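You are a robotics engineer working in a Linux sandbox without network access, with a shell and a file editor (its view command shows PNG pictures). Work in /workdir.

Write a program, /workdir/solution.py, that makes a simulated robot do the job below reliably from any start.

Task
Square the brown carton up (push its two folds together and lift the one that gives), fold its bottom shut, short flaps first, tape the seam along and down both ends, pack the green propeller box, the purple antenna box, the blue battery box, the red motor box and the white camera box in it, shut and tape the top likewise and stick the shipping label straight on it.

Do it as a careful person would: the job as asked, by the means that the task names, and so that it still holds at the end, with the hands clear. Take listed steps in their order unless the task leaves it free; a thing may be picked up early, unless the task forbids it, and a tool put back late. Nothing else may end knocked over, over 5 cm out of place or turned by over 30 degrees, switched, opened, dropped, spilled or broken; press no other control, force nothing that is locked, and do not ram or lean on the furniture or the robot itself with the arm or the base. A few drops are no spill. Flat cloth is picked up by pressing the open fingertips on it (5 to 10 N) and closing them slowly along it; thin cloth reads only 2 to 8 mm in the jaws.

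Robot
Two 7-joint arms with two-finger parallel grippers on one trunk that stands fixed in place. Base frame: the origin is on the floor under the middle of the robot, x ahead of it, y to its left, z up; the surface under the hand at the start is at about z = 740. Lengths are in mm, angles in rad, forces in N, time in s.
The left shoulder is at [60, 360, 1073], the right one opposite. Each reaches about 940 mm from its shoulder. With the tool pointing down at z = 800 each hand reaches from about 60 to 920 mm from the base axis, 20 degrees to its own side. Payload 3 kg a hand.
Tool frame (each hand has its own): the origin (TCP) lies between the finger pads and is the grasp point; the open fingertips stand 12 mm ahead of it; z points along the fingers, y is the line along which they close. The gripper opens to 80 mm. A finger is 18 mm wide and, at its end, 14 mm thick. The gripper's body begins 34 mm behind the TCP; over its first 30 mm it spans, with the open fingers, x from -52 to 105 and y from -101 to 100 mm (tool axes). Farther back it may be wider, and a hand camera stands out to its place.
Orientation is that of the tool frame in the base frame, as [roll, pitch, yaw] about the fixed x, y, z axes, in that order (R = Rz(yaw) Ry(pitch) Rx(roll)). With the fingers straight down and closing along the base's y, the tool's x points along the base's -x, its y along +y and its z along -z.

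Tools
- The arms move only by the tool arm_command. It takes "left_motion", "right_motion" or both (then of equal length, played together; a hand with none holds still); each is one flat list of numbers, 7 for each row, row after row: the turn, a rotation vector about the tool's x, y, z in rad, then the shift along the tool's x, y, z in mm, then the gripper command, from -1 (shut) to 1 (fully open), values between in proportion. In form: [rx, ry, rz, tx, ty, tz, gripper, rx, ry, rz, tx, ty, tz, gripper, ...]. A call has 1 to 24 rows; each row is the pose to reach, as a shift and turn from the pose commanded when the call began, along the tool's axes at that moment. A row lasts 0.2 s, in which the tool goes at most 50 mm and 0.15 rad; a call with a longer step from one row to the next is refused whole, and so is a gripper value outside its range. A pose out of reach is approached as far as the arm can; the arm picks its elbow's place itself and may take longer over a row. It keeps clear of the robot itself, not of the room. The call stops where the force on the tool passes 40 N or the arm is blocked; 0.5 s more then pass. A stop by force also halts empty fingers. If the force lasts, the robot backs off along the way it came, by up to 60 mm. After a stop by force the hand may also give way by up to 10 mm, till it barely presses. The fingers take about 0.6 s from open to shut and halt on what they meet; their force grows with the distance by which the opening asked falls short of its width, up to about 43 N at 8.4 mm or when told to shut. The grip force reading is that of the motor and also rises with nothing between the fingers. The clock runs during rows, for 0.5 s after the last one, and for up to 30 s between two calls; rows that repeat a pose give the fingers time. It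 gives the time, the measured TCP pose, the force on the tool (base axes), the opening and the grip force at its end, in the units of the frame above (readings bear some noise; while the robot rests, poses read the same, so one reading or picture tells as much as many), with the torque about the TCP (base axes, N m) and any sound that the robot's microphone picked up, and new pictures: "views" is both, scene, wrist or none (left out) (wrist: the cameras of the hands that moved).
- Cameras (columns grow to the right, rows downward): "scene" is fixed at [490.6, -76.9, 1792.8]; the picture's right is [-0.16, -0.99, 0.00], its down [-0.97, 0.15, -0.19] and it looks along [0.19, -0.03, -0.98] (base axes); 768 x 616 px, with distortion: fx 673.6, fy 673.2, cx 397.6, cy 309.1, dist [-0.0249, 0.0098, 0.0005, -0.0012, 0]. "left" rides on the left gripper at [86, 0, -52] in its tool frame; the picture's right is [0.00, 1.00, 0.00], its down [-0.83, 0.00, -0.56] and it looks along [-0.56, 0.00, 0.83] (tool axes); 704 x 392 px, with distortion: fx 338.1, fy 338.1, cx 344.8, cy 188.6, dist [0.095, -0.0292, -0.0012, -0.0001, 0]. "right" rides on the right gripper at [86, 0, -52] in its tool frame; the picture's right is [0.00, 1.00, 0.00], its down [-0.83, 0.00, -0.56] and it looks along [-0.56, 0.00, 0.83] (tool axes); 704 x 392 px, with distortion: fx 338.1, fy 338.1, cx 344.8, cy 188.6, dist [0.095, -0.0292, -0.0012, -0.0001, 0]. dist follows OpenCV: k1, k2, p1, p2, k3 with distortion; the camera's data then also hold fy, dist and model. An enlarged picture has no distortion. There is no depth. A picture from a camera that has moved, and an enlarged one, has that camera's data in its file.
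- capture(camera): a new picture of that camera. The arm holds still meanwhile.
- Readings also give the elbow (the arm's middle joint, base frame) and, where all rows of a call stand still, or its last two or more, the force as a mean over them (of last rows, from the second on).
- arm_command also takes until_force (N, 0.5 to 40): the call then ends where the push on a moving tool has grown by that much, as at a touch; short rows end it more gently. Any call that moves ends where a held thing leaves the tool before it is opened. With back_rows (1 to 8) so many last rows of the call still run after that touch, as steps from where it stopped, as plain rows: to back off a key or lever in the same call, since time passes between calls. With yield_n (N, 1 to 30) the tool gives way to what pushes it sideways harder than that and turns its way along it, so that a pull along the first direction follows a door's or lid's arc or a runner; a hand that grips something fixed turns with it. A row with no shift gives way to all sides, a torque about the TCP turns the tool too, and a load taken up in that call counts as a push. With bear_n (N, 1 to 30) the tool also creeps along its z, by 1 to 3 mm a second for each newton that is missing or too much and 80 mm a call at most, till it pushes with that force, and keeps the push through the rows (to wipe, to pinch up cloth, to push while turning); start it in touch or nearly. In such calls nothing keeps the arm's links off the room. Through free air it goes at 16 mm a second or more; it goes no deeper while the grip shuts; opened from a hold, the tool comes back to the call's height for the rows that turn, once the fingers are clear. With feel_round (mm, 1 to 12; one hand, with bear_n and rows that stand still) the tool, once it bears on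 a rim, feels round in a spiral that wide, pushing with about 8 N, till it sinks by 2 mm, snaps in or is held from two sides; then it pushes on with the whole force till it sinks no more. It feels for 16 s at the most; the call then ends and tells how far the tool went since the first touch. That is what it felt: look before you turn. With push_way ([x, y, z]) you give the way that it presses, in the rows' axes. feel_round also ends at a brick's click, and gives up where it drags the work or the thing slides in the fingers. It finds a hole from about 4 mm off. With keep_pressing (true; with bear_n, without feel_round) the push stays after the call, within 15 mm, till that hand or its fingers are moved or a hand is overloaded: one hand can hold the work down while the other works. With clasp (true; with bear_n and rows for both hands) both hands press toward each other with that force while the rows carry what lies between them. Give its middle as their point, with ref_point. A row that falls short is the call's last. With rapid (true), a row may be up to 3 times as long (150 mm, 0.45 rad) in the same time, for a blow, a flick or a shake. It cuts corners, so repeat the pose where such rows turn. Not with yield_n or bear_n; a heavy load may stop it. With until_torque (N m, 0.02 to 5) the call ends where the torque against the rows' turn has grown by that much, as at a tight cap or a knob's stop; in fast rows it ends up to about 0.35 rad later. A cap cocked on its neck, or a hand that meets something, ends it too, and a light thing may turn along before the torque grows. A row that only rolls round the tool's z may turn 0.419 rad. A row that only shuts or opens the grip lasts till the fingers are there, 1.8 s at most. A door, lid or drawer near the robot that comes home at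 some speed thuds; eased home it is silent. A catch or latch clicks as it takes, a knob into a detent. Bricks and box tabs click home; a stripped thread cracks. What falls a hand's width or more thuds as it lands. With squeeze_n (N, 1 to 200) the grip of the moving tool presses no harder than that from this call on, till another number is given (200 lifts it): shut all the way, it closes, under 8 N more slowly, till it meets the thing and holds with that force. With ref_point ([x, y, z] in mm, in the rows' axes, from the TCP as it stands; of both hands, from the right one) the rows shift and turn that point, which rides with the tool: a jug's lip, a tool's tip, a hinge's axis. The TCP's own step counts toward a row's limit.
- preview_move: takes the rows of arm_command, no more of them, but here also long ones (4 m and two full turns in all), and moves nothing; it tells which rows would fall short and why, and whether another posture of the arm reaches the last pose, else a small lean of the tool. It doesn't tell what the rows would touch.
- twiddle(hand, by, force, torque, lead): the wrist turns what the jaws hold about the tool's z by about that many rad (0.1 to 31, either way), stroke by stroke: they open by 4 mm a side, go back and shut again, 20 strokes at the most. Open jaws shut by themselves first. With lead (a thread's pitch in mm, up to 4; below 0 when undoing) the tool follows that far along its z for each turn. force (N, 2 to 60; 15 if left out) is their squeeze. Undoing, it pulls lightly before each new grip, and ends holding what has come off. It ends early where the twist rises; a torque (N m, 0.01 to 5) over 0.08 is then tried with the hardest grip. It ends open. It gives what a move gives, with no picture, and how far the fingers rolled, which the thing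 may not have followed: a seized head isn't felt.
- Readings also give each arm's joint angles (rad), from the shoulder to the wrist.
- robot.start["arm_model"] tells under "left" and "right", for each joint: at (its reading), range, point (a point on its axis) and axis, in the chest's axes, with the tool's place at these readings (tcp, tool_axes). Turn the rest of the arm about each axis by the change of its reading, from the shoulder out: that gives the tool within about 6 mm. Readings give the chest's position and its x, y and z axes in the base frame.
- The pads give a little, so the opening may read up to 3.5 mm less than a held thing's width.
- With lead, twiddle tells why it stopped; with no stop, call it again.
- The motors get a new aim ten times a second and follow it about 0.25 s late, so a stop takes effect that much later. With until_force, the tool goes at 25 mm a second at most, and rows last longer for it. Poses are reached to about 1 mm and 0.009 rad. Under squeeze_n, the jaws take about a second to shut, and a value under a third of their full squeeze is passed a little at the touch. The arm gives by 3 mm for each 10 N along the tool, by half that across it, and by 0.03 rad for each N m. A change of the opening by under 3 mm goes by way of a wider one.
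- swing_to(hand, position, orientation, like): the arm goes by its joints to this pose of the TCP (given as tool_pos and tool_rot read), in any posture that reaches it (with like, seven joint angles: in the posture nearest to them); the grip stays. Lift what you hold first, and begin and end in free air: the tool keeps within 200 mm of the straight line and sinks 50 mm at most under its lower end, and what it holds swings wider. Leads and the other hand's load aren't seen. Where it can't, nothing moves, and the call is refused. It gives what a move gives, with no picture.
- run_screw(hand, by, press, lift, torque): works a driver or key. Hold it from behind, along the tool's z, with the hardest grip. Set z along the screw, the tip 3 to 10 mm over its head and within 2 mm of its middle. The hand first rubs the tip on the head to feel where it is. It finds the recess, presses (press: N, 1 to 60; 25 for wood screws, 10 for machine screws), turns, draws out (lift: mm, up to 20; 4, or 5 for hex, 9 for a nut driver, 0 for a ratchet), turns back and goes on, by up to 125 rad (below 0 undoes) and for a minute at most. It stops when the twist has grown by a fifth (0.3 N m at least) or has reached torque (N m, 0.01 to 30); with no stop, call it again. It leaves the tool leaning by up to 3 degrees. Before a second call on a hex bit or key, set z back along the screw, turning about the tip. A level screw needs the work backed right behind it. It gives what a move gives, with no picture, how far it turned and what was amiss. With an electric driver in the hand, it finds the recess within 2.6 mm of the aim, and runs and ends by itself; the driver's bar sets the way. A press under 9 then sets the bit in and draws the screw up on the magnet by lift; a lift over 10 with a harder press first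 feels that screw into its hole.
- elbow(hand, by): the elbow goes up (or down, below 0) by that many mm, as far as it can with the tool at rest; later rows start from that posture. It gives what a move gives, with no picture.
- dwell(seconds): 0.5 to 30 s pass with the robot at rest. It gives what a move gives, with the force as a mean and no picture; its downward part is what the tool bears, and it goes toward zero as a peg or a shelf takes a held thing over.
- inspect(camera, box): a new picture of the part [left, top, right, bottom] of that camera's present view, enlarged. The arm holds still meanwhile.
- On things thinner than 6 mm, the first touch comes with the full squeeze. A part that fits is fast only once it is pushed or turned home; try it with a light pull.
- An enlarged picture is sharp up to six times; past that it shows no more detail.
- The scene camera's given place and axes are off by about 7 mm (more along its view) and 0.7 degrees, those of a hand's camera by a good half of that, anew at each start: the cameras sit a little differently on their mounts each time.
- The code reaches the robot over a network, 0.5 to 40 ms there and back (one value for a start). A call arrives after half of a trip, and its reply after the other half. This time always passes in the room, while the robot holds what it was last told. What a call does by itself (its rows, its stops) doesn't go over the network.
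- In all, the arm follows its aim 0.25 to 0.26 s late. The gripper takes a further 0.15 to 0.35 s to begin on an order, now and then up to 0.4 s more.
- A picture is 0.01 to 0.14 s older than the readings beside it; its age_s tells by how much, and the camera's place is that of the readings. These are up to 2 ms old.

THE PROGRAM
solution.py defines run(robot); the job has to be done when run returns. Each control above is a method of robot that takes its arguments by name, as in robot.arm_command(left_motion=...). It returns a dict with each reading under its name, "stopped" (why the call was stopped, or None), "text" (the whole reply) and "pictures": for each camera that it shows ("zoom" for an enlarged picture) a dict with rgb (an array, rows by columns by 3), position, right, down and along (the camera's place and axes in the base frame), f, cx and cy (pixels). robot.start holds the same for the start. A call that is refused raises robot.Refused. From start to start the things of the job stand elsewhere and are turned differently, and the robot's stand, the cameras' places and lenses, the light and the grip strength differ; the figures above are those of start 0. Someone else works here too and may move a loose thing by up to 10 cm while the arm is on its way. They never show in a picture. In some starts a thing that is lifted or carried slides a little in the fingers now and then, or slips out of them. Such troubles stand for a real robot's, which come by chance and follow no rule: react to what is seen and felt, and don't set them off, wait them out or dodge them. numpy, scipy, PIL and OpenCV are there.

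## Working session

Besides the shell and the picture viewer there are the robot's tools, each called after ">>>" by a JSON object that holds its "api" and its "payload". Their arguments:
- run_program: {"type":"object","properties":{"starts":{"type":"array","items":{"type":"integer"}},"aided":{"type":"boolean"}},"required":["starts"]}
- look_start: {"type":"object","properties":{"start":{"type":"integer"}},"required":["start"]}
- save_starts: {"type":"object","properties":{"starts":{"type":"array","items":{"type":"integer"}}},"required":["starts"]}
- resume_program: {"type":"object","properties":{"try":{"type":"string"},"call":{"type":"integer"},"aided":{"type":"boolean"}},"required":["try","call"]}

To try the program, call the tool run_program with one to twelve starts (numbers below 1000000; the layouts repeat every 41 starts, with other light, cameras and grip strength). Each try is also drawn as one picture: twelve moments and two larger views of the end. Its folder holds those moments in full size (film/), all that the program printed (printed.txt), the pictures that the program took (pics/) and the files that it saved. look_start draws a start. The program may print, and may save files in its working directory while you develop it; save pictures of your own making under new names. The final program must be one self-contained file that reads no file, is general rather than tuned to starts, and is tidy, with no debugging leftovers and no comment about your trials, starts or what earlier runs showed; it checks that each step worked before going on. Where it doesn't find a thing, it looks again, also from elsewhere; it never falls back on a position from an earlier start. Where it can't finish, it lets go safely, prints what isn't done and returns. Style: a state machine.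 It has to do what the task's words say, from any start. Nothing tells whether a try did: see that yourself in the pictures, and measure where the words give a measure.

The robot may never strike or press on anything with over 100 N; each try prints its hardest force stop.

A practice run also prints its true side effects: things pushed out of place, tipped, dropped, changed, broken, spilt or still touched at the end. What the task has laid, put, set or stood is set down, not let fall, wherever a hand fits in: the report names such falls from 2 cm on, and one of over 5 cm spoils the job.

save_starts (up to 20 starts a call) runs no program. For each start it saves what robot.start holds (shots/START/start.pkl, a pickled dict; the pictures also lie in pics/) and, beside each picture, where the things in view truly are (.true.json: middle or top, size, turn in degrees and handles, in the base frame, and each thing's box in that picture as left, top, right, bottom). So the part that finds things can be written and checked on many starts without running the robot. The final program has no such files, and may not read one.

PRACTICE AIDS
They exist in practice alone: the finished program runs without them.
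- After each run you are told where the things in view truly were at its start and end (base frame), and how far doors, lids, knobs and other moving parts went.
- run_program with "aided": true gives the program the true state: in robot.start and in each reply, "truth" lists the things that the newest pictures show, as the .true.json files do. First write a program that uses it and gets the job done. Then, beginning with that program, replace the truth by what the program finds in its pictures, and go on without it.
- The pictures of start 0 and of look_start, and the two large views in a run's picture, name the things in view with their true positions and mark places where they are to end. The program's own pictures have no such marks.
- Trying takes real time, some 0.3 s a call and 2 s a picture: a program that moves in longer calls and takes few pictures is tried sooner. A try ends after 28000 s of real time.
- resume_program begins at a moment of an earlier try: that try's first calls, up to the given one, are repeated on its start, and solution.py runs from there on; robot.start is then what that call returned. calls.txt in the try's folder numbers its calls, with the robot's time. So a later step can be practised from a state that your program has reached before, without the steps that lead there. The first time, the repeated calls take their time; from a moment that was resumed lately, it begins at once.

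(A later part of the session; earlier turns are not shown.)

```bash
cd /workdir; cat src/60_planning*; sed -n 1,260p src/70_job.py
```

```text
# ---------------------------------------------------------------- planning

WORK_POSES, TAPING_POSES = work_poses()
SPREAD = (0, 0, -75, -75)       # the top flaps during packing
# Per box: the pitch at which it is taken by its end (None: upright, in the middle), and the hand's x and y in the
# carton. The two long boxes go on the floor and the others on top of them, where the fingers can set them down.
PACKING = {'green': (24, 34, -26), 'purple': (28, 28, 26), 'blue': (None, 12, 26),
           'red': (None, 25, -24), 'white': (None, -25, -25)}
Move = namedtuple('Move', 'name hand lifted pose place')


class Table:
    """What stands where, and the places and grasps that follow from it."""

    def __init__(self):
        self.edge = None
        self.shapes = {'gun': gun_shape(), 'feeder': feeder_shape(), 'board': board_shape(), 'shirts': shirts_shape()}
        self.sizes = dict(BOXES)
        self.places = {}
        self.spot = None            # where the carton is worked on

    def shape(self, name):
        return self.shapes.get(name) or box_shape(name, self.sizes[name])

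    def hull(self, name):
        return placed(self.shape(name).hull, self.places[name])

    def blocks(self, without=()):
        return [block for name in self.places if name not in without for block in self.hull(name)]

    def fixtures(self, without=()):
        return self.blocks((*BOXES, *without))

    def loose_boxes(self):
        return [name for name in BOXES if name in self.places]

    def work_balls(self):
        """The room that the hands, the gun and the carton need, in the frame of the spot."""
        hands = balls_along(WORK_POSES['left'] + WORK_POSES['right'])
        turning = np.column_stack([circle(0, 0, TABLE + 5, 138, 30), np.zeros(30)])
        floor = np.array([(x, y, TABLE + 5, 20) for x in range(-100, 101, 40) for y in range(-70, 71, 35)])
        gun = np.vstack([balls_along(p.opened(22) for p in TAPING_POSES)] + [gun_balls(p) for p in TAPING_POSES])
        return np.vstack([hands, turning, floor]), gun

    def choose_spot(self):
        """The place for the carton with the most room and reach to spare."""
        hands, gun = self.work_balls()
        pinch = label_pinch_pose().within(self.places['feeder'])
        pinch = balls_along([pinch, pinch.back(50)])
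        shut = [Block.spanning((-109, 109), (-79, 79), (TABLE, top_of('upright')))]
        filling = [Pose(np.array([x, -26, TABLE + 72]), downward(180 * (x < 0))) for x in (-35, 35)]
        fixtures, but_gun = self.fixtures(), self.fixtures(['gun'])

        def spare(spot):
            reach = [reach_left('right', p.within(spot)) for p in TAPING_POSES + WORK_POSES['right'][-3:]]
            reach += [reach_left('left', p.within(spot)) for p in filling]
            rooms = [min(reach) - 5, 478 - max(reach), spot.x - 130 - self.edge]
            if min(rooms) > -10:
                rooms += [clearance(balls_within(hands, spot), fixtures), clearance(balls_within(gun, spot), but_gun),
                          clearance(pinch, placed(shut, spot))]
            return -np.log(np.exp(-np.array(rooms) / 8).sum()) * 8 - 100 * (len(rooms) == 3) - abs(spot.yaw - 10) / 5

        spots = itertools.product(range(490, 611, 12), range(-290, -30, 15), range(-5, 31, 5))
        self.spot = max((Place(*spot) for spot in spots), key=spare)
        return spare(self.spot)

    def squaring_balls(self):
        """The room needed to square the carton and to clasp it, in the flat carton's frame."""
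        poses = [pose for hand in HANDS for pose in squaring_path(hand)[::4] + [fold_pose(hand, 2, 0, -12)]]
        poses += [clasp_pose(hand, half, TABLE + 120, -45).shifted(62 * Y) for hand in HANDS for half in (105, 140)]
        return np.vstack([balls_along(poses), block_balls(flat_shape().hull)])

    def choose_squaring_place(self):
        balls, fixtures = self.squaring_balls(), self.fixtures()

        def worth(place):
            room = min(clearance(balls_within(balls, place), fixtures), place.x - self.edge - 85, 25)
            return room - (place.gap(Place(max(self.spot.x - 60, 480), self.spot.y - 50, 0)) + 4 * abs(place.yaw)) / 15

        places = itertools.product(range(440, 581, 20), range(-350, -49, 15), (-16, -8, 0, 8, 16))
        return max((Place(*place) for place in places), key=worth)

    @staticmethod
    def sweep(route):
        rim = block_balls(flat_shape().hull, 20)
        rim = rim[rim[:, 2] > TABLE + 10]
        return np.vstack([balls_within(rim, a.toward(b, share)) for a, b in zip(route, route[1:])
                          for share in np.linspace(0, 1, 2 + int(a.gap(b) / 15 + abs(a.yaw - b.yaw) / 4))])

    def choose_route(self, start, goal):
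        """A way to slide the flat carton that touches no fixture and few boxes."""
        start = start._replace(yaw=goal.yaw + wrap(start.yaw - goal.yaw))
        fixtures = self.fixtures()

        def cost(route):
            balls = self.sweep(route)
            struck = sum(clearance(balls, self.hull(name)) < 8 for name in self.loose_boxes())
            length = sum(a.gap(b) for a, b in zip(route, route[1:]))
            return 20 * max(0, 8 - clearance(balls, fixtures)) + 10 * struck + length / 25

        routes = [[start, goal]]
        for x, y in itertools.product((-50, 0, 50), (-50, 0, 50, 100)):
            middle = Place(max(goal.x + x, self.edge + 75), goal.y + y, 0)
            routes.append([start, middle._replace(yaw=start.yaw), middle._replace(yaw=goal.yaw), goal])
        return min(routes, key=cost)

    @staticmethod
    def roomiest(options, obstacles):
        """The best of some ways to take hold of a thing, or None if none is free."""
        best, most = None, -np.inf
        for pose, awkward in sorted(options, key=lambda option: option[1]):
            if 15 - awkward > most:
                balls = balls_along([pose, pose.back(30), pose.back(70), pose.shifted(40 * Z), pose.shifted(90 * Z)])
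                room = min(clearance(balls, obstacles), np.min(balls[:, 2] - balls[:, 3]) - TABLE, 15)
                if room > 4 and room - awkward > most:
                    best, most = pose, room - awkward
        return best

    def packing_grasp(self, name, place, carton):
        """The grasp with which a box can go straight into the carton, once those before it are packed."""
        pitch = PACKING[name][0]
        before = list(BOXES)[:list(BOXES).index(name) + 1]
        obstacles = self.blocks(before) + placed(carton_shape('upright', SPREAD).blocks, carton)
        return self.roomiest(grasps('left', place, self.sizes[name], [pitch or 0], pitch is not None), obstacles)

    def lifting_grasp(self, hand, name, place, obstacles):
        return self.roomiest(grasps(hand, place, self.sizes[name], (0, 15, -15, 30, -30, 45, -45), False), obstacles)

    def rim(self, name, place):
        return block_balls(placed(self.shape(name).hull, place), 12)

    def lifts(self, hand, name, obstacles, good):
        """Moves that lift a box to a good, free place."""
        here = self.places[name]
        grasp = self.lifting_grasp(hand, name, here, obstacles)
        if grasp is None:
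            return
        places = [Place(x, y, here.yaw + azimuth - azimuth_of(grasp.axes)) for azimuth in (45, 0, -45, -90, -135, -180)
                  for x in np.arange(max(self.edge + 70, 330), self.edge + 420, 25)
                  for y in np.arange(self.spot.y + 125, self.places['shirts'].y + 130, 25)]
        for place in sorted(places, key=lambda p: p.gap(here) + abs(wrap(p.yaw - here.yaw)) / 2):
            pose = grasp.carried(here, place)
            if (within_reach(hand, pose, pose.back(70)) and clearance(self.rim(name, place), obstacles) > 45
                    and clearance(balls_along([pose, pose.back(50)]), obstacles) > 10 and good(place)):
                yield Move(name, hand, True, grasp, place)

    def drags(self, hand, name, obstacles, good):
        """Moves that draw a box along the table to a good place, by a fingertip on its top."""
        here = self.places[name]
        least = min(clearance(self.rim(name, here), obstacles) - 1, 8)
        options = [option for option in presses(hand, here, self.sizes[name]) if self.roomiest([option], obstacles)]
        for length, way in itertools.product((35, 60, 100, 150, 200) if options else (), circle(0, 0, 0, 1, 16)):
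            track = [Place(*(here() + way * d)[:2], here.yaw) for d in np.linspace(length, 0, length // 12)]
            if (track[0].x > self.edge + 60 and clearance(self.rim(name, track[0]), obstacles) > 12
                    and clearance(np.vstack([self.rim(name, p) for p in track]), obstacles) > least and good(track[0])):
                for pose, _ in sorted(options, key=lambda option: option[1]):
                    path = [pose.carried(here, place) for place in track]
                    if within_reach(hand, path[0]) and clearance(balls_along(path[::2]), obstacles) > 4:
                        yield Move(name, hand, False, pose.shifted(-3 * way), track[0])

    def rearrangement(self, names, good, carton):
        """A move that brings one of some boxes to a good place.

        Failing that, it brings one to where the left hand can lift it, or else takes a neighbour away.
        """
        obstacles = {name: self.blocks([name]) + carton for name in self.loose_boxes()}

        def liftable(name, place):
            return self.lifting_grasp('left', name, place, obstacles[name])

        def gap(place):
            return min(place.gap(self.places[name]) for name in names)

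        def aside(name, place):
            return gap(place) > 190 and good(name, place)

        stuck = [name for name in names if not liftable(name, self.places[name])]
        neighbours = [name for name in obstacles if 0 < gap(self.places[name]) < 170]
        neighbours.sort(key=lambda name: gap(self.places[name]))
        for goal, chosen in ((good, names), (liftable, stuck), (aside, neighbours)):
            for means, hand, name in itertools.product((self.lifts, self.drags), HANDS, chosen):
                for move in means(hand, name, obstacles[name], functools.partial(goal, name)):
                    return move
        raise Trouble('found no way to move the box that is ' + ' or '.join(names))

    def far_boxes(self):
        return [name for name in self.loose_boxes()
                if not any(grasps('left', self.places[name], self.sizes[name], (0, 15, -15), False))]

# ---------------------------------------------------------------- the job

SURVEY = [{hand: Pose(np.array([540, y, HIGH + 20]), rot(X, 8 * SIDE[hand]) @ downward(-90 * SIDE[hand]), 80)
           for hand, y in zip(HANDS, ys)} for ys in ((400, -630), (130, -330))]
FACE = {'inverted': 'bottom', 'upright': 'top'}
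STEPS = ['square the carton', 'shut the bottom', 'tape the bottom', *(f'pack the {name} box' for name in BOXES),
         'shut the top', 'tape the top', 'stick the label']
RESUME = {'slide': 'clear', 'square': 'assess', 'stand': 'assess', 'flip': 'assess', 'take_gun': 'fold_longs',
          'tape': 'fold_longs', 'stick': 'rub'}       # where to go on after trouble, if not with the same state
PATIENCE = {'clear': 20, 'pack': 9, 'slide': 6}       # how often a state may run for one step of the job
Carton = namedtuple('Carton', 'attitude place flaps skew', defaults=[(0, 0, 0, 0), 0.0])


def sure(fit):
    return fit is not None and fit.edges > .4 and fit.colour > .3 and fit.seen > .35


class Job:
    """The state machine: each state is a method that gives the name of the next one."""

    def __init__(self, robot):
        self.robot, self.arms, self.table = robot, Arms(robot), Table()
        self.eyes = Eyes(robot, self.arms)
        self.carton = None
        self.squaring_place = self.route = None
        self.loads = {}             # per hand, the pose at which it can set down what it holds
        self.clasping = False
        self.todo = list(STEPS)
        self.visits = Counter()

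    def run(self, state='survey'):
        while state:
            self.visits[state, self.todo[0]] += 1
            if self.visits[state, self.todo[0]] > PATIENCE.get(state, 4):
                break
            try:
                state = getattr(self, state)()
            except (Trouble, self.robot.Refused) as trouble:
                print(f'{state}: {trouble}')
                self.let_go()
                state = RESUME.get(state, state)
        self.let_go()
        print('Not done: ' + ', '.join(self.todo) if self.todo else 'The job is done.')

    def finished(self, step):
        if step in self.todo:
            self.todo.remove(step)

    # ------------------------------------------------------------ looking

    def carton_blocks(self):
        if self.carton.attitude == 'flat':
            return placed(flat_shape().hull, self.carton.place)
        return placed(carton_shape(self.carton.attitude, self.carton.flaps, self.carton.skew).blocks, self.carton.place)

    def travel(self, **poses):
        self.arms.travel(poses, HIGH if self.carton.attitude == 'inverted' else HIGH - 70)

    def pictures_from(self, **poses):
        self.travel(**poses)
        return [self.eyes.look(hand) for hand in poses]

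    def watch_pose(self, hand, side_on=None):
        """From the hand's side at the carton, with the wrist turned as it is unless told otherwise."""
        if side_on is None:
            side_on = self.arms.pose(hand).axes[:, 0] @ (SIDE[hand] * Y - Z) < -.5
        axes = sideways(hand, 70) if side_on else downward(-90 * SIDE[hand], -16)
        middle = {'flat': TABLE, 'lying': TABLE + 80, 'inverted': TABLE + 150, 'upright': TABLE + 90}
        return gaze(self.carton.place(z=middle[self.carton.attitude]), axes, 400)

    def fit_carton(self, views, carton, radius):
        """The carton as these views show it near a guess, and the evidence for it."""
        if carton.attitude == 'flat':
            fit = (find_large(flat_shape(), views, carton.place, radius, np.arange(-180, 180, 6)) if radius
                   else find_near(flat_shape(), views, carton.place))
            return carton._replace(place=fit.place), fit.edges - .1
        fit = find_carton(views, carton.attitude, carton.place, carton.flaps, carton.skew, radius)
        return Carton(carton.attitude, fit.place, fit.extra[:4], fit.extra[4]), fit.edges

    def locate_carton(self, views=None, others=()):
        """Find the carton, which may also be in one of some other states. Looks from elsewhere if need be."""
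        for attempt in range(3):
            if attempt or not views:
                views = self.pictures_from(**{hand: self.watch_pose(hand, (None, False, True)[attempt]) for hand in HANDS})
            for radius in (0, 130):
                carton, evidence = max((self.fit_carton(views, guess, radius) for guess in (self.carton, *others)),
                                       key=lambda found: found[1])
                if evidence > .3:
                    self.carton = carton
                    return views
        raise Trouble('the carton is not to be seen')

    def recognise(self, name, views):
        """Note where these views show a loose thing. Tells whether they do."""
        table, screens = self.table, self.carton_blocks() if self.carton.attitude != 'flat' else ()
        last = table.places.get(name)
        fit = last and find_near(table.shape(name), views, last, screens)
        if not sure(fit) and name in BOXES:
            length, width, height = BOXES[name]
            for size in ((length, width, height), (length, height, width)):
                fit = find_box(views, name, size, screens)
                if sure(fit):
                    table.sizes[name] = size
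                    break
        elif not sure(fit):
            fit = find_gun(views, screens) if name == 'gun' else find_feeder(views)
        if sure(fit):
            table.places[name] = fit.place
        return sure(fit)

    def find(self, name, hand):
        """Look for a thing from where the hand is, then from farther off and from other sides."""
        point = self.table.places[name](z=TABLE) if name in self.table.places else np.array([620, 100, TABLE])
        poses = [drawn_in(hand, gaze(point, downward(azimuth * SIDE[hand]), 460)) for azimuth in (0, -90)]
        if self.recognise(name, [self.eyes.look(hand)]):
            return
        for pose in poses + [poses_of_both[hand] for poses_of_both in SURVEY]:
            if self.recognise(name, self.pictures_from(**{hand: pose})):
                return
        raise Trouble(f'the {name} thing is not to be seen')

    def reach_for(self, name, hand, pose, offset):
        """Bring a hand near its pose at a thing and look again. Gives the corrected pose, or None if the thing has moved."""
        before, near = self.table.places[name], pose.shifted(offset)
        self.travel(**{hand: near})
        self.find(name, hand)
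        now = self.table.places[name]
        stayed = now.gap(before) < 10 and abs(wrap(now.yaw - before.yaw)) < 8
        return pose.carried(before, now) if stayed and np.linalg.norm(self.arms.pose(hand).point - near.point) < 25 else None

    # ------------------------------------------------------------ handling

    def rest(self, hand):
        if np.linalg.norm(self.arms.pose(hand).point - REST[hand].point) > 20:
            self.travel(**{hand: REST[hand]})

    def pick_up(self, hand, pose, width, squeeze):
        self.arms.go(hand, pose.back(35))
        self.arms.go(hand, pose.back(25))
        if self.arms.go(hand, pose, until_force=8, step=5, loaded=True):
            raise Trouble('something is in the way of the fingers')
        if abs(self.arms.grip(hand, 0, squeeze_n=squeeze) + 1.5 - width) > 5:
            raise Trouble(f'the fingers shut to {self.arms.opening(hand):.0f} mm instead of {width} mm')
        self.loads[hand] = pose

    def set_down(self, hand):
        pose = self.loads[hand]
        held = pose.opened(None)
        self.travel(**{hand: held.shifted(35 * Z)})
        self.arms.go(hand, held.shifted(22 * Z))
        self.arms.touch(hand, held.shifted(-8 * Z), 4)
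        del self.loads[hand]
        self.arms.grip(hand, pose.opening)
        self.arms.go(hand, self.arms.pose(hand).back(40).opened(None))

    def press_and_slide(self, hand, path, force):
        """Set the fingertips on a thing and take it along."""
        self.arms.go(hand, path[0].shifted(12 * Z))
        if not self.arms.touch(hand, path[0].shifted(-10 * Z), 3):
            raise Trouble('the fingers found nothing to press on')
        sunk = (self.arms.pose(hand).point - path[0].point) * Z
        self.arms.bear(hand, [pose.shifted(sunk) for pose in path[:1] * 4 + path[1:]], -Z, force, step=12, turn=4)
        self.arms.go(hand, self.arms.pose(hand).shifted(30 * Z).opened(None))

    def rearrange(self, names, good):
        """Make one move that brings some boxes nearer to good places."""
        move = self.table.rearrangement(names, good, self.carton_blocks())
        self.rest('right' if move.hand == 'left' else 'left')
        pose = self.reach_for(move.name, move.hand, move.pose, -70 * move.pose.axes[:, 2])
        if pose is None:
            return
        goal = pose.carried(self.table.places[move.name], move.place)
        if move.lifted:
            self.pick_up(move.hand, pose, pose.opening - 24, 25)
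            self.arms.go(move.hand, pose.shifted(60 * Z).opened(None), step=20, loaded=True)
            self.loads[move.hand] = goal
            self.set_down(move.hand)
        else:
            self.press_and_slide(move.hand, [pose, goal], 4)
        self.table.places[move.name] = move.place
        self.arms.go(move.hand, drawn_in(move.hand, goal.back(90).opened(80)))
        self.find(move.name, move.hand)

    def carry(self, pose_of, half, start, end, lift):
        """Clasp the carton between both hands and set it down anew; start and end are (place, height, twist)."""
        def both(stages, **options):
            self.arms.move({hand: [pose_of(hand, half + gap, z + up, twist).within(place)
                                   for (place, z, twist), gap, up in stages] for hand in HANDS}, **options)

        self.travel(**{hand: pose_of(hand, half + 60, start[1] + 110, start[2]).within(start[0]) for hand in HANDS})
        both([(start, 45, 40), (start, 30, 0)])
        both([(start, 18, 0)])
        both([(start, -4.5, 0)] * 3, step=6, loaded=True)
        if (self.arms.force('left') - self.arms.force('right')) @ start[0].axes[:, 1] < 4:
            raise Trouble('the hands do not hold the carton')
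        self.clasping = True
        way = [((start[0].toward(end[0], share), lift, np.interp(share, [0, 1], [start[2], end[2]])), -4.5, 0)
               for share in np.linspace(0, 1, 13)]
        both(way + [(end, -4.5, 8)], step=25, loaded=True)
        both([(end, -4.5, 0)], step=4, loaded=True)
        self.clasping = False
        both([(end, 20, 0), (end, 50, 30)], step=20, loaded=True)

    def let_go(self):
        """Set down whatever is held, and take both hands clear."""
        arms = self.arms

        def unclasp():
            arms.move({hand: [arms.aim[hand].shifted(-130 * Z)] for hand in HANDS}, until_force=5, step=5, loaded=True)

        def withdraw(hand):
            arms.go(hand, drawn_in(hand, arms.pose(hand).back(25).shifted(10 * Z).opened(None)))

        def unload(hand):
            if hand in self.loads and arms.opening(hand) > 8:
                arms.rise([hand], HIGH + 60 if self.carton.attitude == 'inverted' else HIGH)
                self.set_down(hand)
            self.loads.pop(hand, None)
            arms.grip(hand, max(arms.opening(hand), 12))

        actions = [unclasp] if self.clasping else []
        actions += [functools.partial(action, hand) for action in (withdraw, unload) for hand in HANDS[::-1]]
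        self.clasping = False
        for action in actions + [lambda: arms.travel(REST)]:
            try:
                action()
            except (Trouble, self.robot.Refused) as trouble:
                print(f'while letting go: {trouble}')

    # ------------------------------------------------------------ states

    def survey(self):
        """Calibrate the hands' cameras, find everything and choose where to work."""
        eyes, table = self.eyes, self.table
        mounted = {hand: eyes.mount(hand) for hand in HANDS}
        views = {hand: [] for hand in HANDS}
        for poses in SURVEY:
            self.arms.travel(poses)
            for hand in HANDS:
                mounted[hand] = mounted[hand] or eyes.mount(hand)
                views[hand].append(eyes.look(hand))
        for hand in HANDS:
            eyes.learn_wood(hand, views[hand])
        flat = find_large(flat_shape(), [views['left'][1], *views['right']], Place(620, -220, 0), 250,
                          np.arange(-180, 180, 6)).place
        self.carton = Carton('flat', flat)
        from_sides = self.locate_carton()
        flat = self.carton.place
        from_front = self.pictures_from(**{hand: gaze(flat(z=TABLE) + 135 * SIDE[hand] * Y, downward(), 400)
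                                           for hand in HANDS})
        for hand, *pair in zip(HANDS, from_sides, from_front):
            views[hand] += pair
            eyes.trim(hand, views[hand], flat_shape(), flat)
        self.locate_carton(from_sides + from_front)
        overview = views['left'][:2] + views['right'][:2]
        table.edge = find_table_edge(overview)
        table.places['board'] = find_large(table.shape('board'), [*overview[1:], *from_front], Place(880, -250, 0), 200,
                                           np.arange(-35, 36, 4)).place
        table.places['shirts'] = find_large(table.shape('shirts'), views['left'][:1], Place(700, 350, 0), 200, [0]).place
```

```bash
cd /workdir; sed -n 260,620p src/70_job.py
```

```text
        table.places['shirts'] = find_large(table.shape('shirts'), views['left'][:1], Place(700, 350, 0), 200, [0]).place
        for name in ('gun', 'feeder', *BOXES):
            if not self.recognise(name, overview):
                self.rest('left' if name == 'gun' else 'right')
                self.find(name, 'right' if name == 'gun' else 'left')
        table.choose_spot()
        self.squaring_place = table.choose_squaring_place()
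        return 'clear'

    def clear(self):
        """Move the boxes out of the room that the work on the carton needs."""
        table = self.table
        self.route = table.choose_route(self.carton.place, self.squaring_place)
        needed = np.vstack([balls_within(np.vstack(table.work_balls()), table.spot), table.sweep(self.route),
                            balls_within(table.squaring_balls(), self.squaring_place)])

        def room(name, place):
            return clearance(needed, placed(table.shape(name).hull, place))

        names = [name for name in BOXES if room(name, table.places[name]) < 8 or name in table.far_boxes()]
        if names:
            self.rearrange(names, lambda name, place: room(name, place) > 25 and table.packing_grasp(name, place, table.spot))
            return 'clear'
        return 'slide'

    def slide(self):
        """Slide the flat carton to the place where it is squared."""
        before = self.carton.place
        self.locate_carton()
        here = self.carton.place
        if here.gap(before) > 25:
            return 'clear'
        if here.gap(self.squaring_place) < 15 and abs(wrap(here.yaw - self.squaring_place.yaw)) < 7:
            return 'square'
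        route = [here._replace(yaw=self.route[0].yaw + wrap(here.yaw - self.route[0].yaw)), *self.route[1:]]
        quarter = 90 * round((45 - (route[0].yaw + route[-1].yaw) / 2) / 90)
        press = fingertip([0, -25, TABLE + 12], downward(quarter), 80)
        path = [press.within(a.toward(b, share)) for a, b in zip(route, route[1:]) for share in np.linspace(0, 1, 5)]
        self.travel(left=REST['left'], right=path[0].shifted(50 * Z))
        self.press_and_slide('right', path, 12)
        self.carton = self.carton._replace(place=route[-1])
        self.locate_carton()
        self.route = [self.carton.place, self.squaring_place]
        return 'slide'

    def square(self):
        """Push the folds together, lift the one that gives, and bend the carton past square."""
        arms, before = self.arms, self.carton.place
        self.locate_carton(self.pictures_from(**{hand: fold_pose(hand, 2, 0, -10).within(before).shifted(170 * Z).opened(80)
                                                 for hand in HANDS}))
        place = self.carton.place
        if place.gap(before) > 25:
            return 'clear'
        for gap, up, step in ((14, 20, 48), (10, 5, 10), (7, 1.5, 3), (5, 0, 2)):
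            arms.both(lambda hand: [fold_pose(hand, 2, 0, -gap).shifted(up * Z)], place, step=step)
        arms.both(squaring_path, place, step=12, turn=4.5, loaded=True)
        for hand, shifts in (('right', ((0, -30, 0), (0, -50, 20), (0, -100, 50))), ('left', ((0, 25, 0), (0, 60, 100)))):
            arms.go(hand, *(arms.aim[hand].shifted(place.axes @ shift) for shift in shifts), step=6, loaded=True)
        self.carton = Carton('lying', place.moved(0, 46), skew=-16)
        return 'assess'

    def assess(self):
        """See how the carton lies, and go on from there."""
        spot, place = self.table.spot, self.carton.place
        if 'square the carton' in self.todo:
            flat = place if self.carton.attitude == 'flat' else place.moved(0, -46)
            guesses = [Carton('flat', flat)] + [Carton('lying', flat.moved(0, 46), skew=skew) for skew in (-8, -25, -34)]
        elif 'tape the bottom' in self.todo:
            guesses = [Carton('lying', self.squaring_place.moved(0, 46), skew=-8), Carton('inverted', spot.moved(turn=90))]
        else:
            guesses = [Carton('inverted', place, (90,) * 4), Carton('upright', spot)]
        self.locate_carton(others=guesses)
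        attitude = self.carton.attitude
        if attitude != 'flat':
            self.finished('square the carton')
        if attitude == 'inverted':
            return 'fold_shorts' if 'tape the bottom' in self.todo else 'flip'
        return {'flat': 'clear', 'lying': 'stand', 'upright': 'spread'}[attitude]

    def stand(self):
        """Stand the carton on the spot, bottom up and crosswise."""
        lying, spot = self.carton, self.table.spot
        middle = TABLE + CARD / 2 + HALF_SHORT * np.cos(np.radians(lying.skew))
        start = lying.place.moved(0, STAND_OFFSET * np.tan(np.radians(lying.skew)))
        self.carry(clasp_pose, HALF_LONG + CARD / 2, (start, middle + STAND_OFFSET, -45),
                   (spot.moved(STAND_OFFSET), MIDDLE['inverted'] - 1, 45), TABLE + 190)
        self.carton = Carton('inverted', spot.moved(turn=90), skew=3)
        return 'assess'

    def fold_shorts(self):
        attitude = self.carton.attitude
        least, rest = {'inverted': (84, 90), 'upright': (44, 52)}[attitude]
        for _ in range(3):
            place = self.carton.place
            self.travel(**{hand: short_flap_path(hand, attitude)[0].within(place) for hand in HANDS})
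            self.arms.both(lambda hand: short_flap_path(hand, attitude)[1:2], place)
            self.arms.both(lambda hand: short_flap_path(hand, attitude)[2:], place, step=10)
            self.carton = self.carton._replace(flaps=(rest, rest, *self.carton.flaps[2:]))
            self.locate_carton()
            if min(self.carton.flaps[:2]) > least:
                break
        return 'turn' if attitude == 'inverted' else 'fold_longs'

    def turn(self):
        """Turn the inverted carton lengthwise by one of its long flaps."""
        here, spot = self.carton.place, self.table.spot
        if here.gap(spot) < 15 and abs(here.yaw - spot.yaw) < 6:
            return 'fold_longs'
        wall = rot(Z, -self.carton.skew) @ [0, -HALF_SHORT, MIDDLE['inverted'] + LONG_HINGE]
        grasp = Pose(wall + rot(X, -self.carton.flaps[2]) @ Z * 63, DOWN, 50)
        self.travel(left=REST['left'], right=grasp.within(here).back(60))
        self.pick_up('right', grasp.within(here), CARD, 200)
        del self.loads['right']
        held = grasp.opened(0)
        self.arms.go('right', *(held.shifted(6 * Z).within(here.toward(spot, share)) for share in np.linspace(0, 1, 19)),
                     held.within(spot), loaded=True)
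        self.arms.grip('right', 40)
        self.carton = self.carton._replace(place=spot)
        self.locate_carton()
        return 'turn'

    def fold_longs(self):
        """Bend the long flaps flat; the left hand then holds both down while the right one leaves."""
        arms = self.arms
        if self.visits['fold_longs', self.todo[0]] > 1 or self.todo[0].startswith('tape'):
            self.locate_carton()
        attitude, place, flaps, _ = self.carton
        paths = {hand: [pose.within(place) for pose in closing_path(hand, attitude, angle)]
                 for hand, angle in zip(HANDS, flaps[:1:-1])}

        def close(*hands):
            self.travel(**{hand: paths[hand][0] for hand in hands})
            arms.move({hand: paths[hand][1:2] for hand in hands})
            arms.move({hand: paths[hand][2:3] for hand in hands}, step=15)
            if arms.move({hand: paths[hand][3:] for hand in hands}, step=15, loaded=True, until_force=22):
                raise Trouble('the long flaps do not go down')

        if attitude == 'upright' and min(flaps[2:]) < -25:
            hold = [fingertip([0, 45, MIDDLE[attitude] + SHORT_HINGE + up], downward(-90, -10), 80).within(place)
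                    for up in (110, 62, 1)]
            self.travel(left=hold[0], right=paths['right'][0])
            arms.go('left', hold[1])
            arms.go('left', hold[2], step=12)
            close('right')
            arms.go('left', hold[0].shifted(place.axes @ [0, 100, 30]), loaded=True)
            close('left')
        else:
            close(*HANDS)
        arms.go('left', *(long_flap_pose('left', attitude, *stage).within(place)
                          for stage in ((70, 45), (45, 45), (20, 45), (0, 45, 15), (0, 130, 60))), loaded=True)
        self.travel(left=straddle_pose(attitude, 0, 30, 110).within(place))
        arms.go('left', straddle_pose(attitude, 0, 8, 60).within(place))
        arms.go('left', straddle_pose(attitude, 0, 8).within(place))
        arms.go('left', *(straddle_pose(attitude, angle).within(place) for angle in range(0, 91, 10)),
                straddle_pose(attitude, 90, 0, -7).within(place), step=8, loaded=True)
        if not 4 < arms.force('left')[2] < 30:
            raise Trouble('the left hand does not hold the flaps down')
        arms.go('right', *(long_flap_pose('right', attitude, *stage).within(place) for stage in ((90, 45, 15), (0, 150, 70))))
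        self.carton = self.carton._replace(flaps=(90,) * 4)
        self.finished(f'shut the {FACE[attitude]}')
        return 'take_gun'

    def take_gun(self):
        grasp = Pose(GUN_GRIP + GUN_HEIGHT * Z, DOWN, 60)
        pose = self.reach_for('gun', 'right', grasp.within(self.table.places['gun']), 130 * Z)
        if pose is None:
            return 'take_gun'
        self.pick_up('right', pose, 22, 200)
        self.arms.go('right', drawn_in('right', pose.shifted(280 * Z).opened(0)), step=30, loaded=True)
        return 'tape'

    def tape(self):
        """Roll the tape up the far end, along the seam and down the near end, and cut it."""
        arms, (attitude, place, _, _) = self.arms, self.carton
        lengthwise = place.axes[:, 0]

        def roller(x, up, lean, y=0.0):
            return gun_pose(x, top_of(attitude) + up, lean, y).within(place)

        def roll(stages, way, force, give, depth):
            """Go through some stages, as deep along a way as gives a force. Gives that depth."""
            for stage in stages:
                for _ in range(8):
                    arms.go('right', *[roller(*stage).shifted(way * depth)] * 3, step=8, turn=3.5, loaded=True)
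                    push = (weight - arms.force('right')) @ way
                    depth += np.clip((force - push) * give, -2.5, 2.5)
                    if push > force * .65:
                        break
                else:
                    raise Trouble('the roller does not meet the carton')
            return depth

        arms.go('right', drawn_in('right', roller(50, 60, 0, -150)), roller(FAR_WALL + 20, 35, 0),
                roller(FAR_WALL + 20, -10, 5), roller(FAR_WALL + 16, -WALL_TAPE, FAR_LEAN))
        arms.go('right', *[roller(FAR_WALL + 10, -WALL_TAPE, FAR_LEAN)] * 4)
        weight = arms.force('right')
        wall = roll([(FAR_WALL, up, FAR_LEAN) for up in (-WALL_TAPE, -36, -10)], -lengthwise, 5, 1, 2)
        slip = 5 - wall
        arms.go('right', roller(FAR_WALL - wall, 0, FAR_LEAN), roller(FAR_WALL - wall - 2, 8, 7),
                roller(105 + slip, 9, 2), step=5, loaded=True)
        top = roll([(x + slip, ROLLER_RADIUS, 2) for x in (101, 70, 38, 5)], -Z, 9, .4, 3)

        held = arms.pose('left').opened(None)
        arms.go('left', held.shifted(30 * Z), held.shifted(place.axes @ [-20, 120, 60]),
                *(steady_pose(attitude, *stage).within(place) for stage in ((50, 60), (20,))))
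        arms.go('left', steady_pose(attitude, 10).within(place))
        arms.go('left', steady_pose(attitude, -9).within(place), step=5, loaded=True)

        for x, lean, force in ((-25, -14, 8), (-50, -28, 7), (-76, -40, 6), (-102, NEAR_LEAN, 5.5)):
            top = roll([(x + slip, ROLLER_RADIUS, lean)], -Z, force, .5, top)
        arms.go('right', *(roller(x + slip, ROLLER_RADIUS - top - down, NEAR_LEAN)
                           for x, down in ((-115, -1), (-131, 0), (-131, 20))), step=5, loaded=True)
        wall = roll([(-FAR_WALL, up, NEAR_LEAN) for up in (-15, -40, -WALL_TAPE)], lengthwise, 4.5, 1, slip - 1)
        arms.go('right', *[roller(wall - 2 - FAR_WALL, -WALL_TAPE, CUTTING_LEAN)] * 3, turn=2.3, loaded=True)
        arms.go('right', roller(-FAR_WALL - 30, -WALL_TAPE, CUTTING_LEAN), step=6, loaded=True)
        arms.go('right', roller(-FAR_WALL - 40, 40, -20), roller(-60, 60, 0, -220))
        arms.go('left', *(steady_pose(attitude, *stage).within(place) for stage in ((20,), (100, 100))), loaded=True)
        return 'put_gun'

    def put_gun(self):
        if 'right' in self.loads:
            self.set_down('right')
        return 'check_tape'

    def check_tape(self):
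        attitude, place = self.carton[:2]
        top = top_of(attitude)
        views = self.pictures_from(**{hand: gaze(place(70 * SIDE[hand], 0, top - 20),
                                                 downward(place.yaw - 90 * SIDE[hand] - 45, -25), 290) for hand in HANDS})
        self.locate_carton(views)
        covers = []
        for hand, view in zip(HANDS, views):
            seam = np.array([(x * SIDE[hand], 0, top) for x in range(0, 96, 5)], float)
            end = np.array([(108.6 * SIDE[hand], 0, top - down) for down in range(15, 46, 3)], float)
            covers += [tape_cover(view, self.carton.place, points) for points in (seam, end)]
        if min(covers) < .5 and self.visits['check_tape', self.todo[0]] == 1:
            return 'fold_longs'
        if min(covers) < .5:
            print(f'The tape on the {FACE[attitude]} may have a gap.')
        self.finished(f'tape the {FACE[attitude]}')
        return 'flip' if attitude == 'inverted' else 'peel'

    def flip(self):
        """Turn the carton over, its taped bottom down."""
        self.carry(flip_pose, HALF_SHORT + CARD / 2, (self.carton.place, MIDDLE['inverted'] - FLIP_OFFSET, -180),
                   (self.table.spot, MIDDLE['upright'] + FLIP_OFFSET, 0), TABLE + 185)
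        self.carton = Carton('upright', self.table.spot)
        return 'assess'

    def spread(self):
        place = self.carton.place
        self.travel(**{hand: spreading_path(hand)[0].within(place) for hand in HANDS})
        self.arms.both(lambda hand: spreading_path(hand)[1:2], place)
        self.arms.both(lambda hand: spreading_path(hand)[2:3], place)
        self.arms.both(lambda hand: spreading_path(hand)[3:], place, step=15, loaded=True)
        self.carton = self.carton._replace(flaps=SPREAD)
        self.locate_carton()
        return 'pack' if max(self.carton.flaps[2:]) < -55 else 'spread'

    def pack(self):
        """See what is in the carton, and put the next box in."""
        arms, table = self.arms, self.table
        above = gaze(self.carton.place(z=TABLE + 20), downward(self.carton.place.yaw, 22), 330)
        views = self.pictures_from(left=above, right=self.watch_pose('right', True))
        self.locate_carton(views)
        for name, (length, width, _) in BOXES.items():
            if area_inside(views[0], name, self.carton.place) > .35 * length * width:
                self.finished(f'pack the {name} box')
                table.places.pop(name, None)
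        if not table.loose_boxes():
            return 'fold_shorts'
        name = table.loose_boxes()[0]
        grasp = table.packing_grasp(name, table.places[name], self.carton.place)
        if not grasp:
            self.rearrange([name], lambda box, place: table.packing_grasp(box, place, self.carton.place))
            return 'pack'
        pose = self.reach_for(name, 'left', grasp, -70 * grasp.axes[:, 2])
        if pose is None:
            return 'pack'
        width = pose.opening - 24
        self.pick_up('left', pose, width, 25)
        arms.go('left', pose.shifted(60 * Z).opened(None), step=20, loaded=True)
        _, x, y = PACKING[name]
        inside = Pose(np.array([x, y, TABLE + 72]), downward(0 if x > 0 else -180))
        self.travel(left=inside.within(self.carton.place).raised(TABLE + 250))
        self.carton, _ = self.fit_carton([self.eyes.look(hand) for hand in HANDS], self.carton, 0)
        inside = inside.within(self.carton.place)
        arms.go('left', inside.shifted(110 * Z))
        arms.go('left', inside, until_force=4, step=5)
        if arms.pose('left').point[2] > inside.point[2] + 16:
            raise Trouble(f'the {name} box does not go down into the carton')
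        del self.loads['left']
        arms.grip('left', width + 5)
        arms.go('left', inside.shifted(170 * Z), step=25, loaded=True)
        return 'pack'

    def peel(self):
        """Pinch the label's free end and draw it off the feeder."""
        arms = self.arms
        self.rest('right')
        pose = label_pinch_pose().within(self.table.places['feeder'])
        pose = self.reach_for('feeder', 'left', pose, 50 * Z - 50 * pose.axes[:, 2])
        if pose is None:
            return 'peel'
        feeder = self.table.places['feeder']
        arms.go('left', pose.back(45))
        arms.go('left', pose.back(30))
        arms.go('left', pose, step=8, loaded=True)
        arms.go('left', *(pose.shifted(up * Z).opened(0) for up in (0, 3, 6, 9, 10, 10, 10)), squeeze_n=200, loaded=True)
        arms.go('left', *(pose.shifted(feeder.axes @ [x, 0, up]).opened(0) for x, up in ((0, 15), (5, 35), (-5, 70), (-20, 120))),
                step=6, loaded=True)
        left_behind = feeder.all(circle(20, 0, LABEL_HEIGHT, 20))
        if self.eyes.look('left').colour_at('white', left_behind).mean() > .5:
            raise Trouble('the label is still on the feeder')
        return 'stick'

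    def stick(self):
        """Lay the label on, far end first; the right hand holds it there while the left one lets go."""
        arms = self.arms
        self.travel(left=label_laying_pose(0, 150).within(self.carton.place), right=self.watch_pose('right', True))
        self.carton, _ = self.fit_carton([self.eyes.look(hand) for hand in HANDS], self.carton, 0)
        place = self.carton.place
        arms.go('left', label_laying_pose(0, 95).within(place))
        arms.go('left', *(label_laying_pose(*stage).within(place)
                          for stage in ((0, 69), (-10, 58), (-19, 44), (-26, 30), (-30, 21), (-32, 15))), step=5)
        press = fingertip([36, 23, top_of('upright')], sideways('right', 60), 4, -9).within(place)
        arms.go('right', press.shifted(place.axes @ [0, -80, 60]), press.shifted(15 * Z))
        arms.go('right', press.shifted(8 * Z))
        arms.go('right', press.shifted(-4 * Z), step=3, loaded=True)
        arms.go('left', *[label_laying_pose(-32, 17, 10).within(place)] * 4,
                label_laying_pose(-65, 20).within(place), step=3, loaded=True)
        arms.go('left', label_laying_pose(-80, 120).within(place), loaded=True)
        arms.go('right', press.shifted(15 * Z), press.shifted(place.axes @ [0, -150, 100]), loaded=True)
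        return 'rub'

    def rub(self):
        """Press the label on all along, and see that it lies straight."""
        top = top_of('upright')
        views = self.locate_carton()
        place = self.carton.place
        label = find_large(label_shape(top), views, place.moved(0, 38), 40, np.arange(-20, 21, 4))
        if label.colour < .3:
            raise Trouble('the label is not on the carton')
        dabs = [fingertip([x, 0, top], DOWN, 20).within(label.place) for x in (38, 19, 0, -19, -38)]
        self.travel(left=dabs[0].shifted(40 * Z), right=self.watch_pose('right', True))
        for dab in dabs:
            self.arms.go('left', dab.shifted(10 * Z))
            self.arms.go('left', *[dab.shifted(-4 * Z)] * 3, dab.shifted(10 * Z), step=4, loaded=True)
        views = self.locate_carton()
        label = find_near(label_shape(top), views, label.place)
        if sure(label) and abs(wrap(label.place.yaw - self.carton.place.yaw, 180)) < 6:
            self.finished('stick the label')
        return None


def run(robot):
    Job(robot).run()
```

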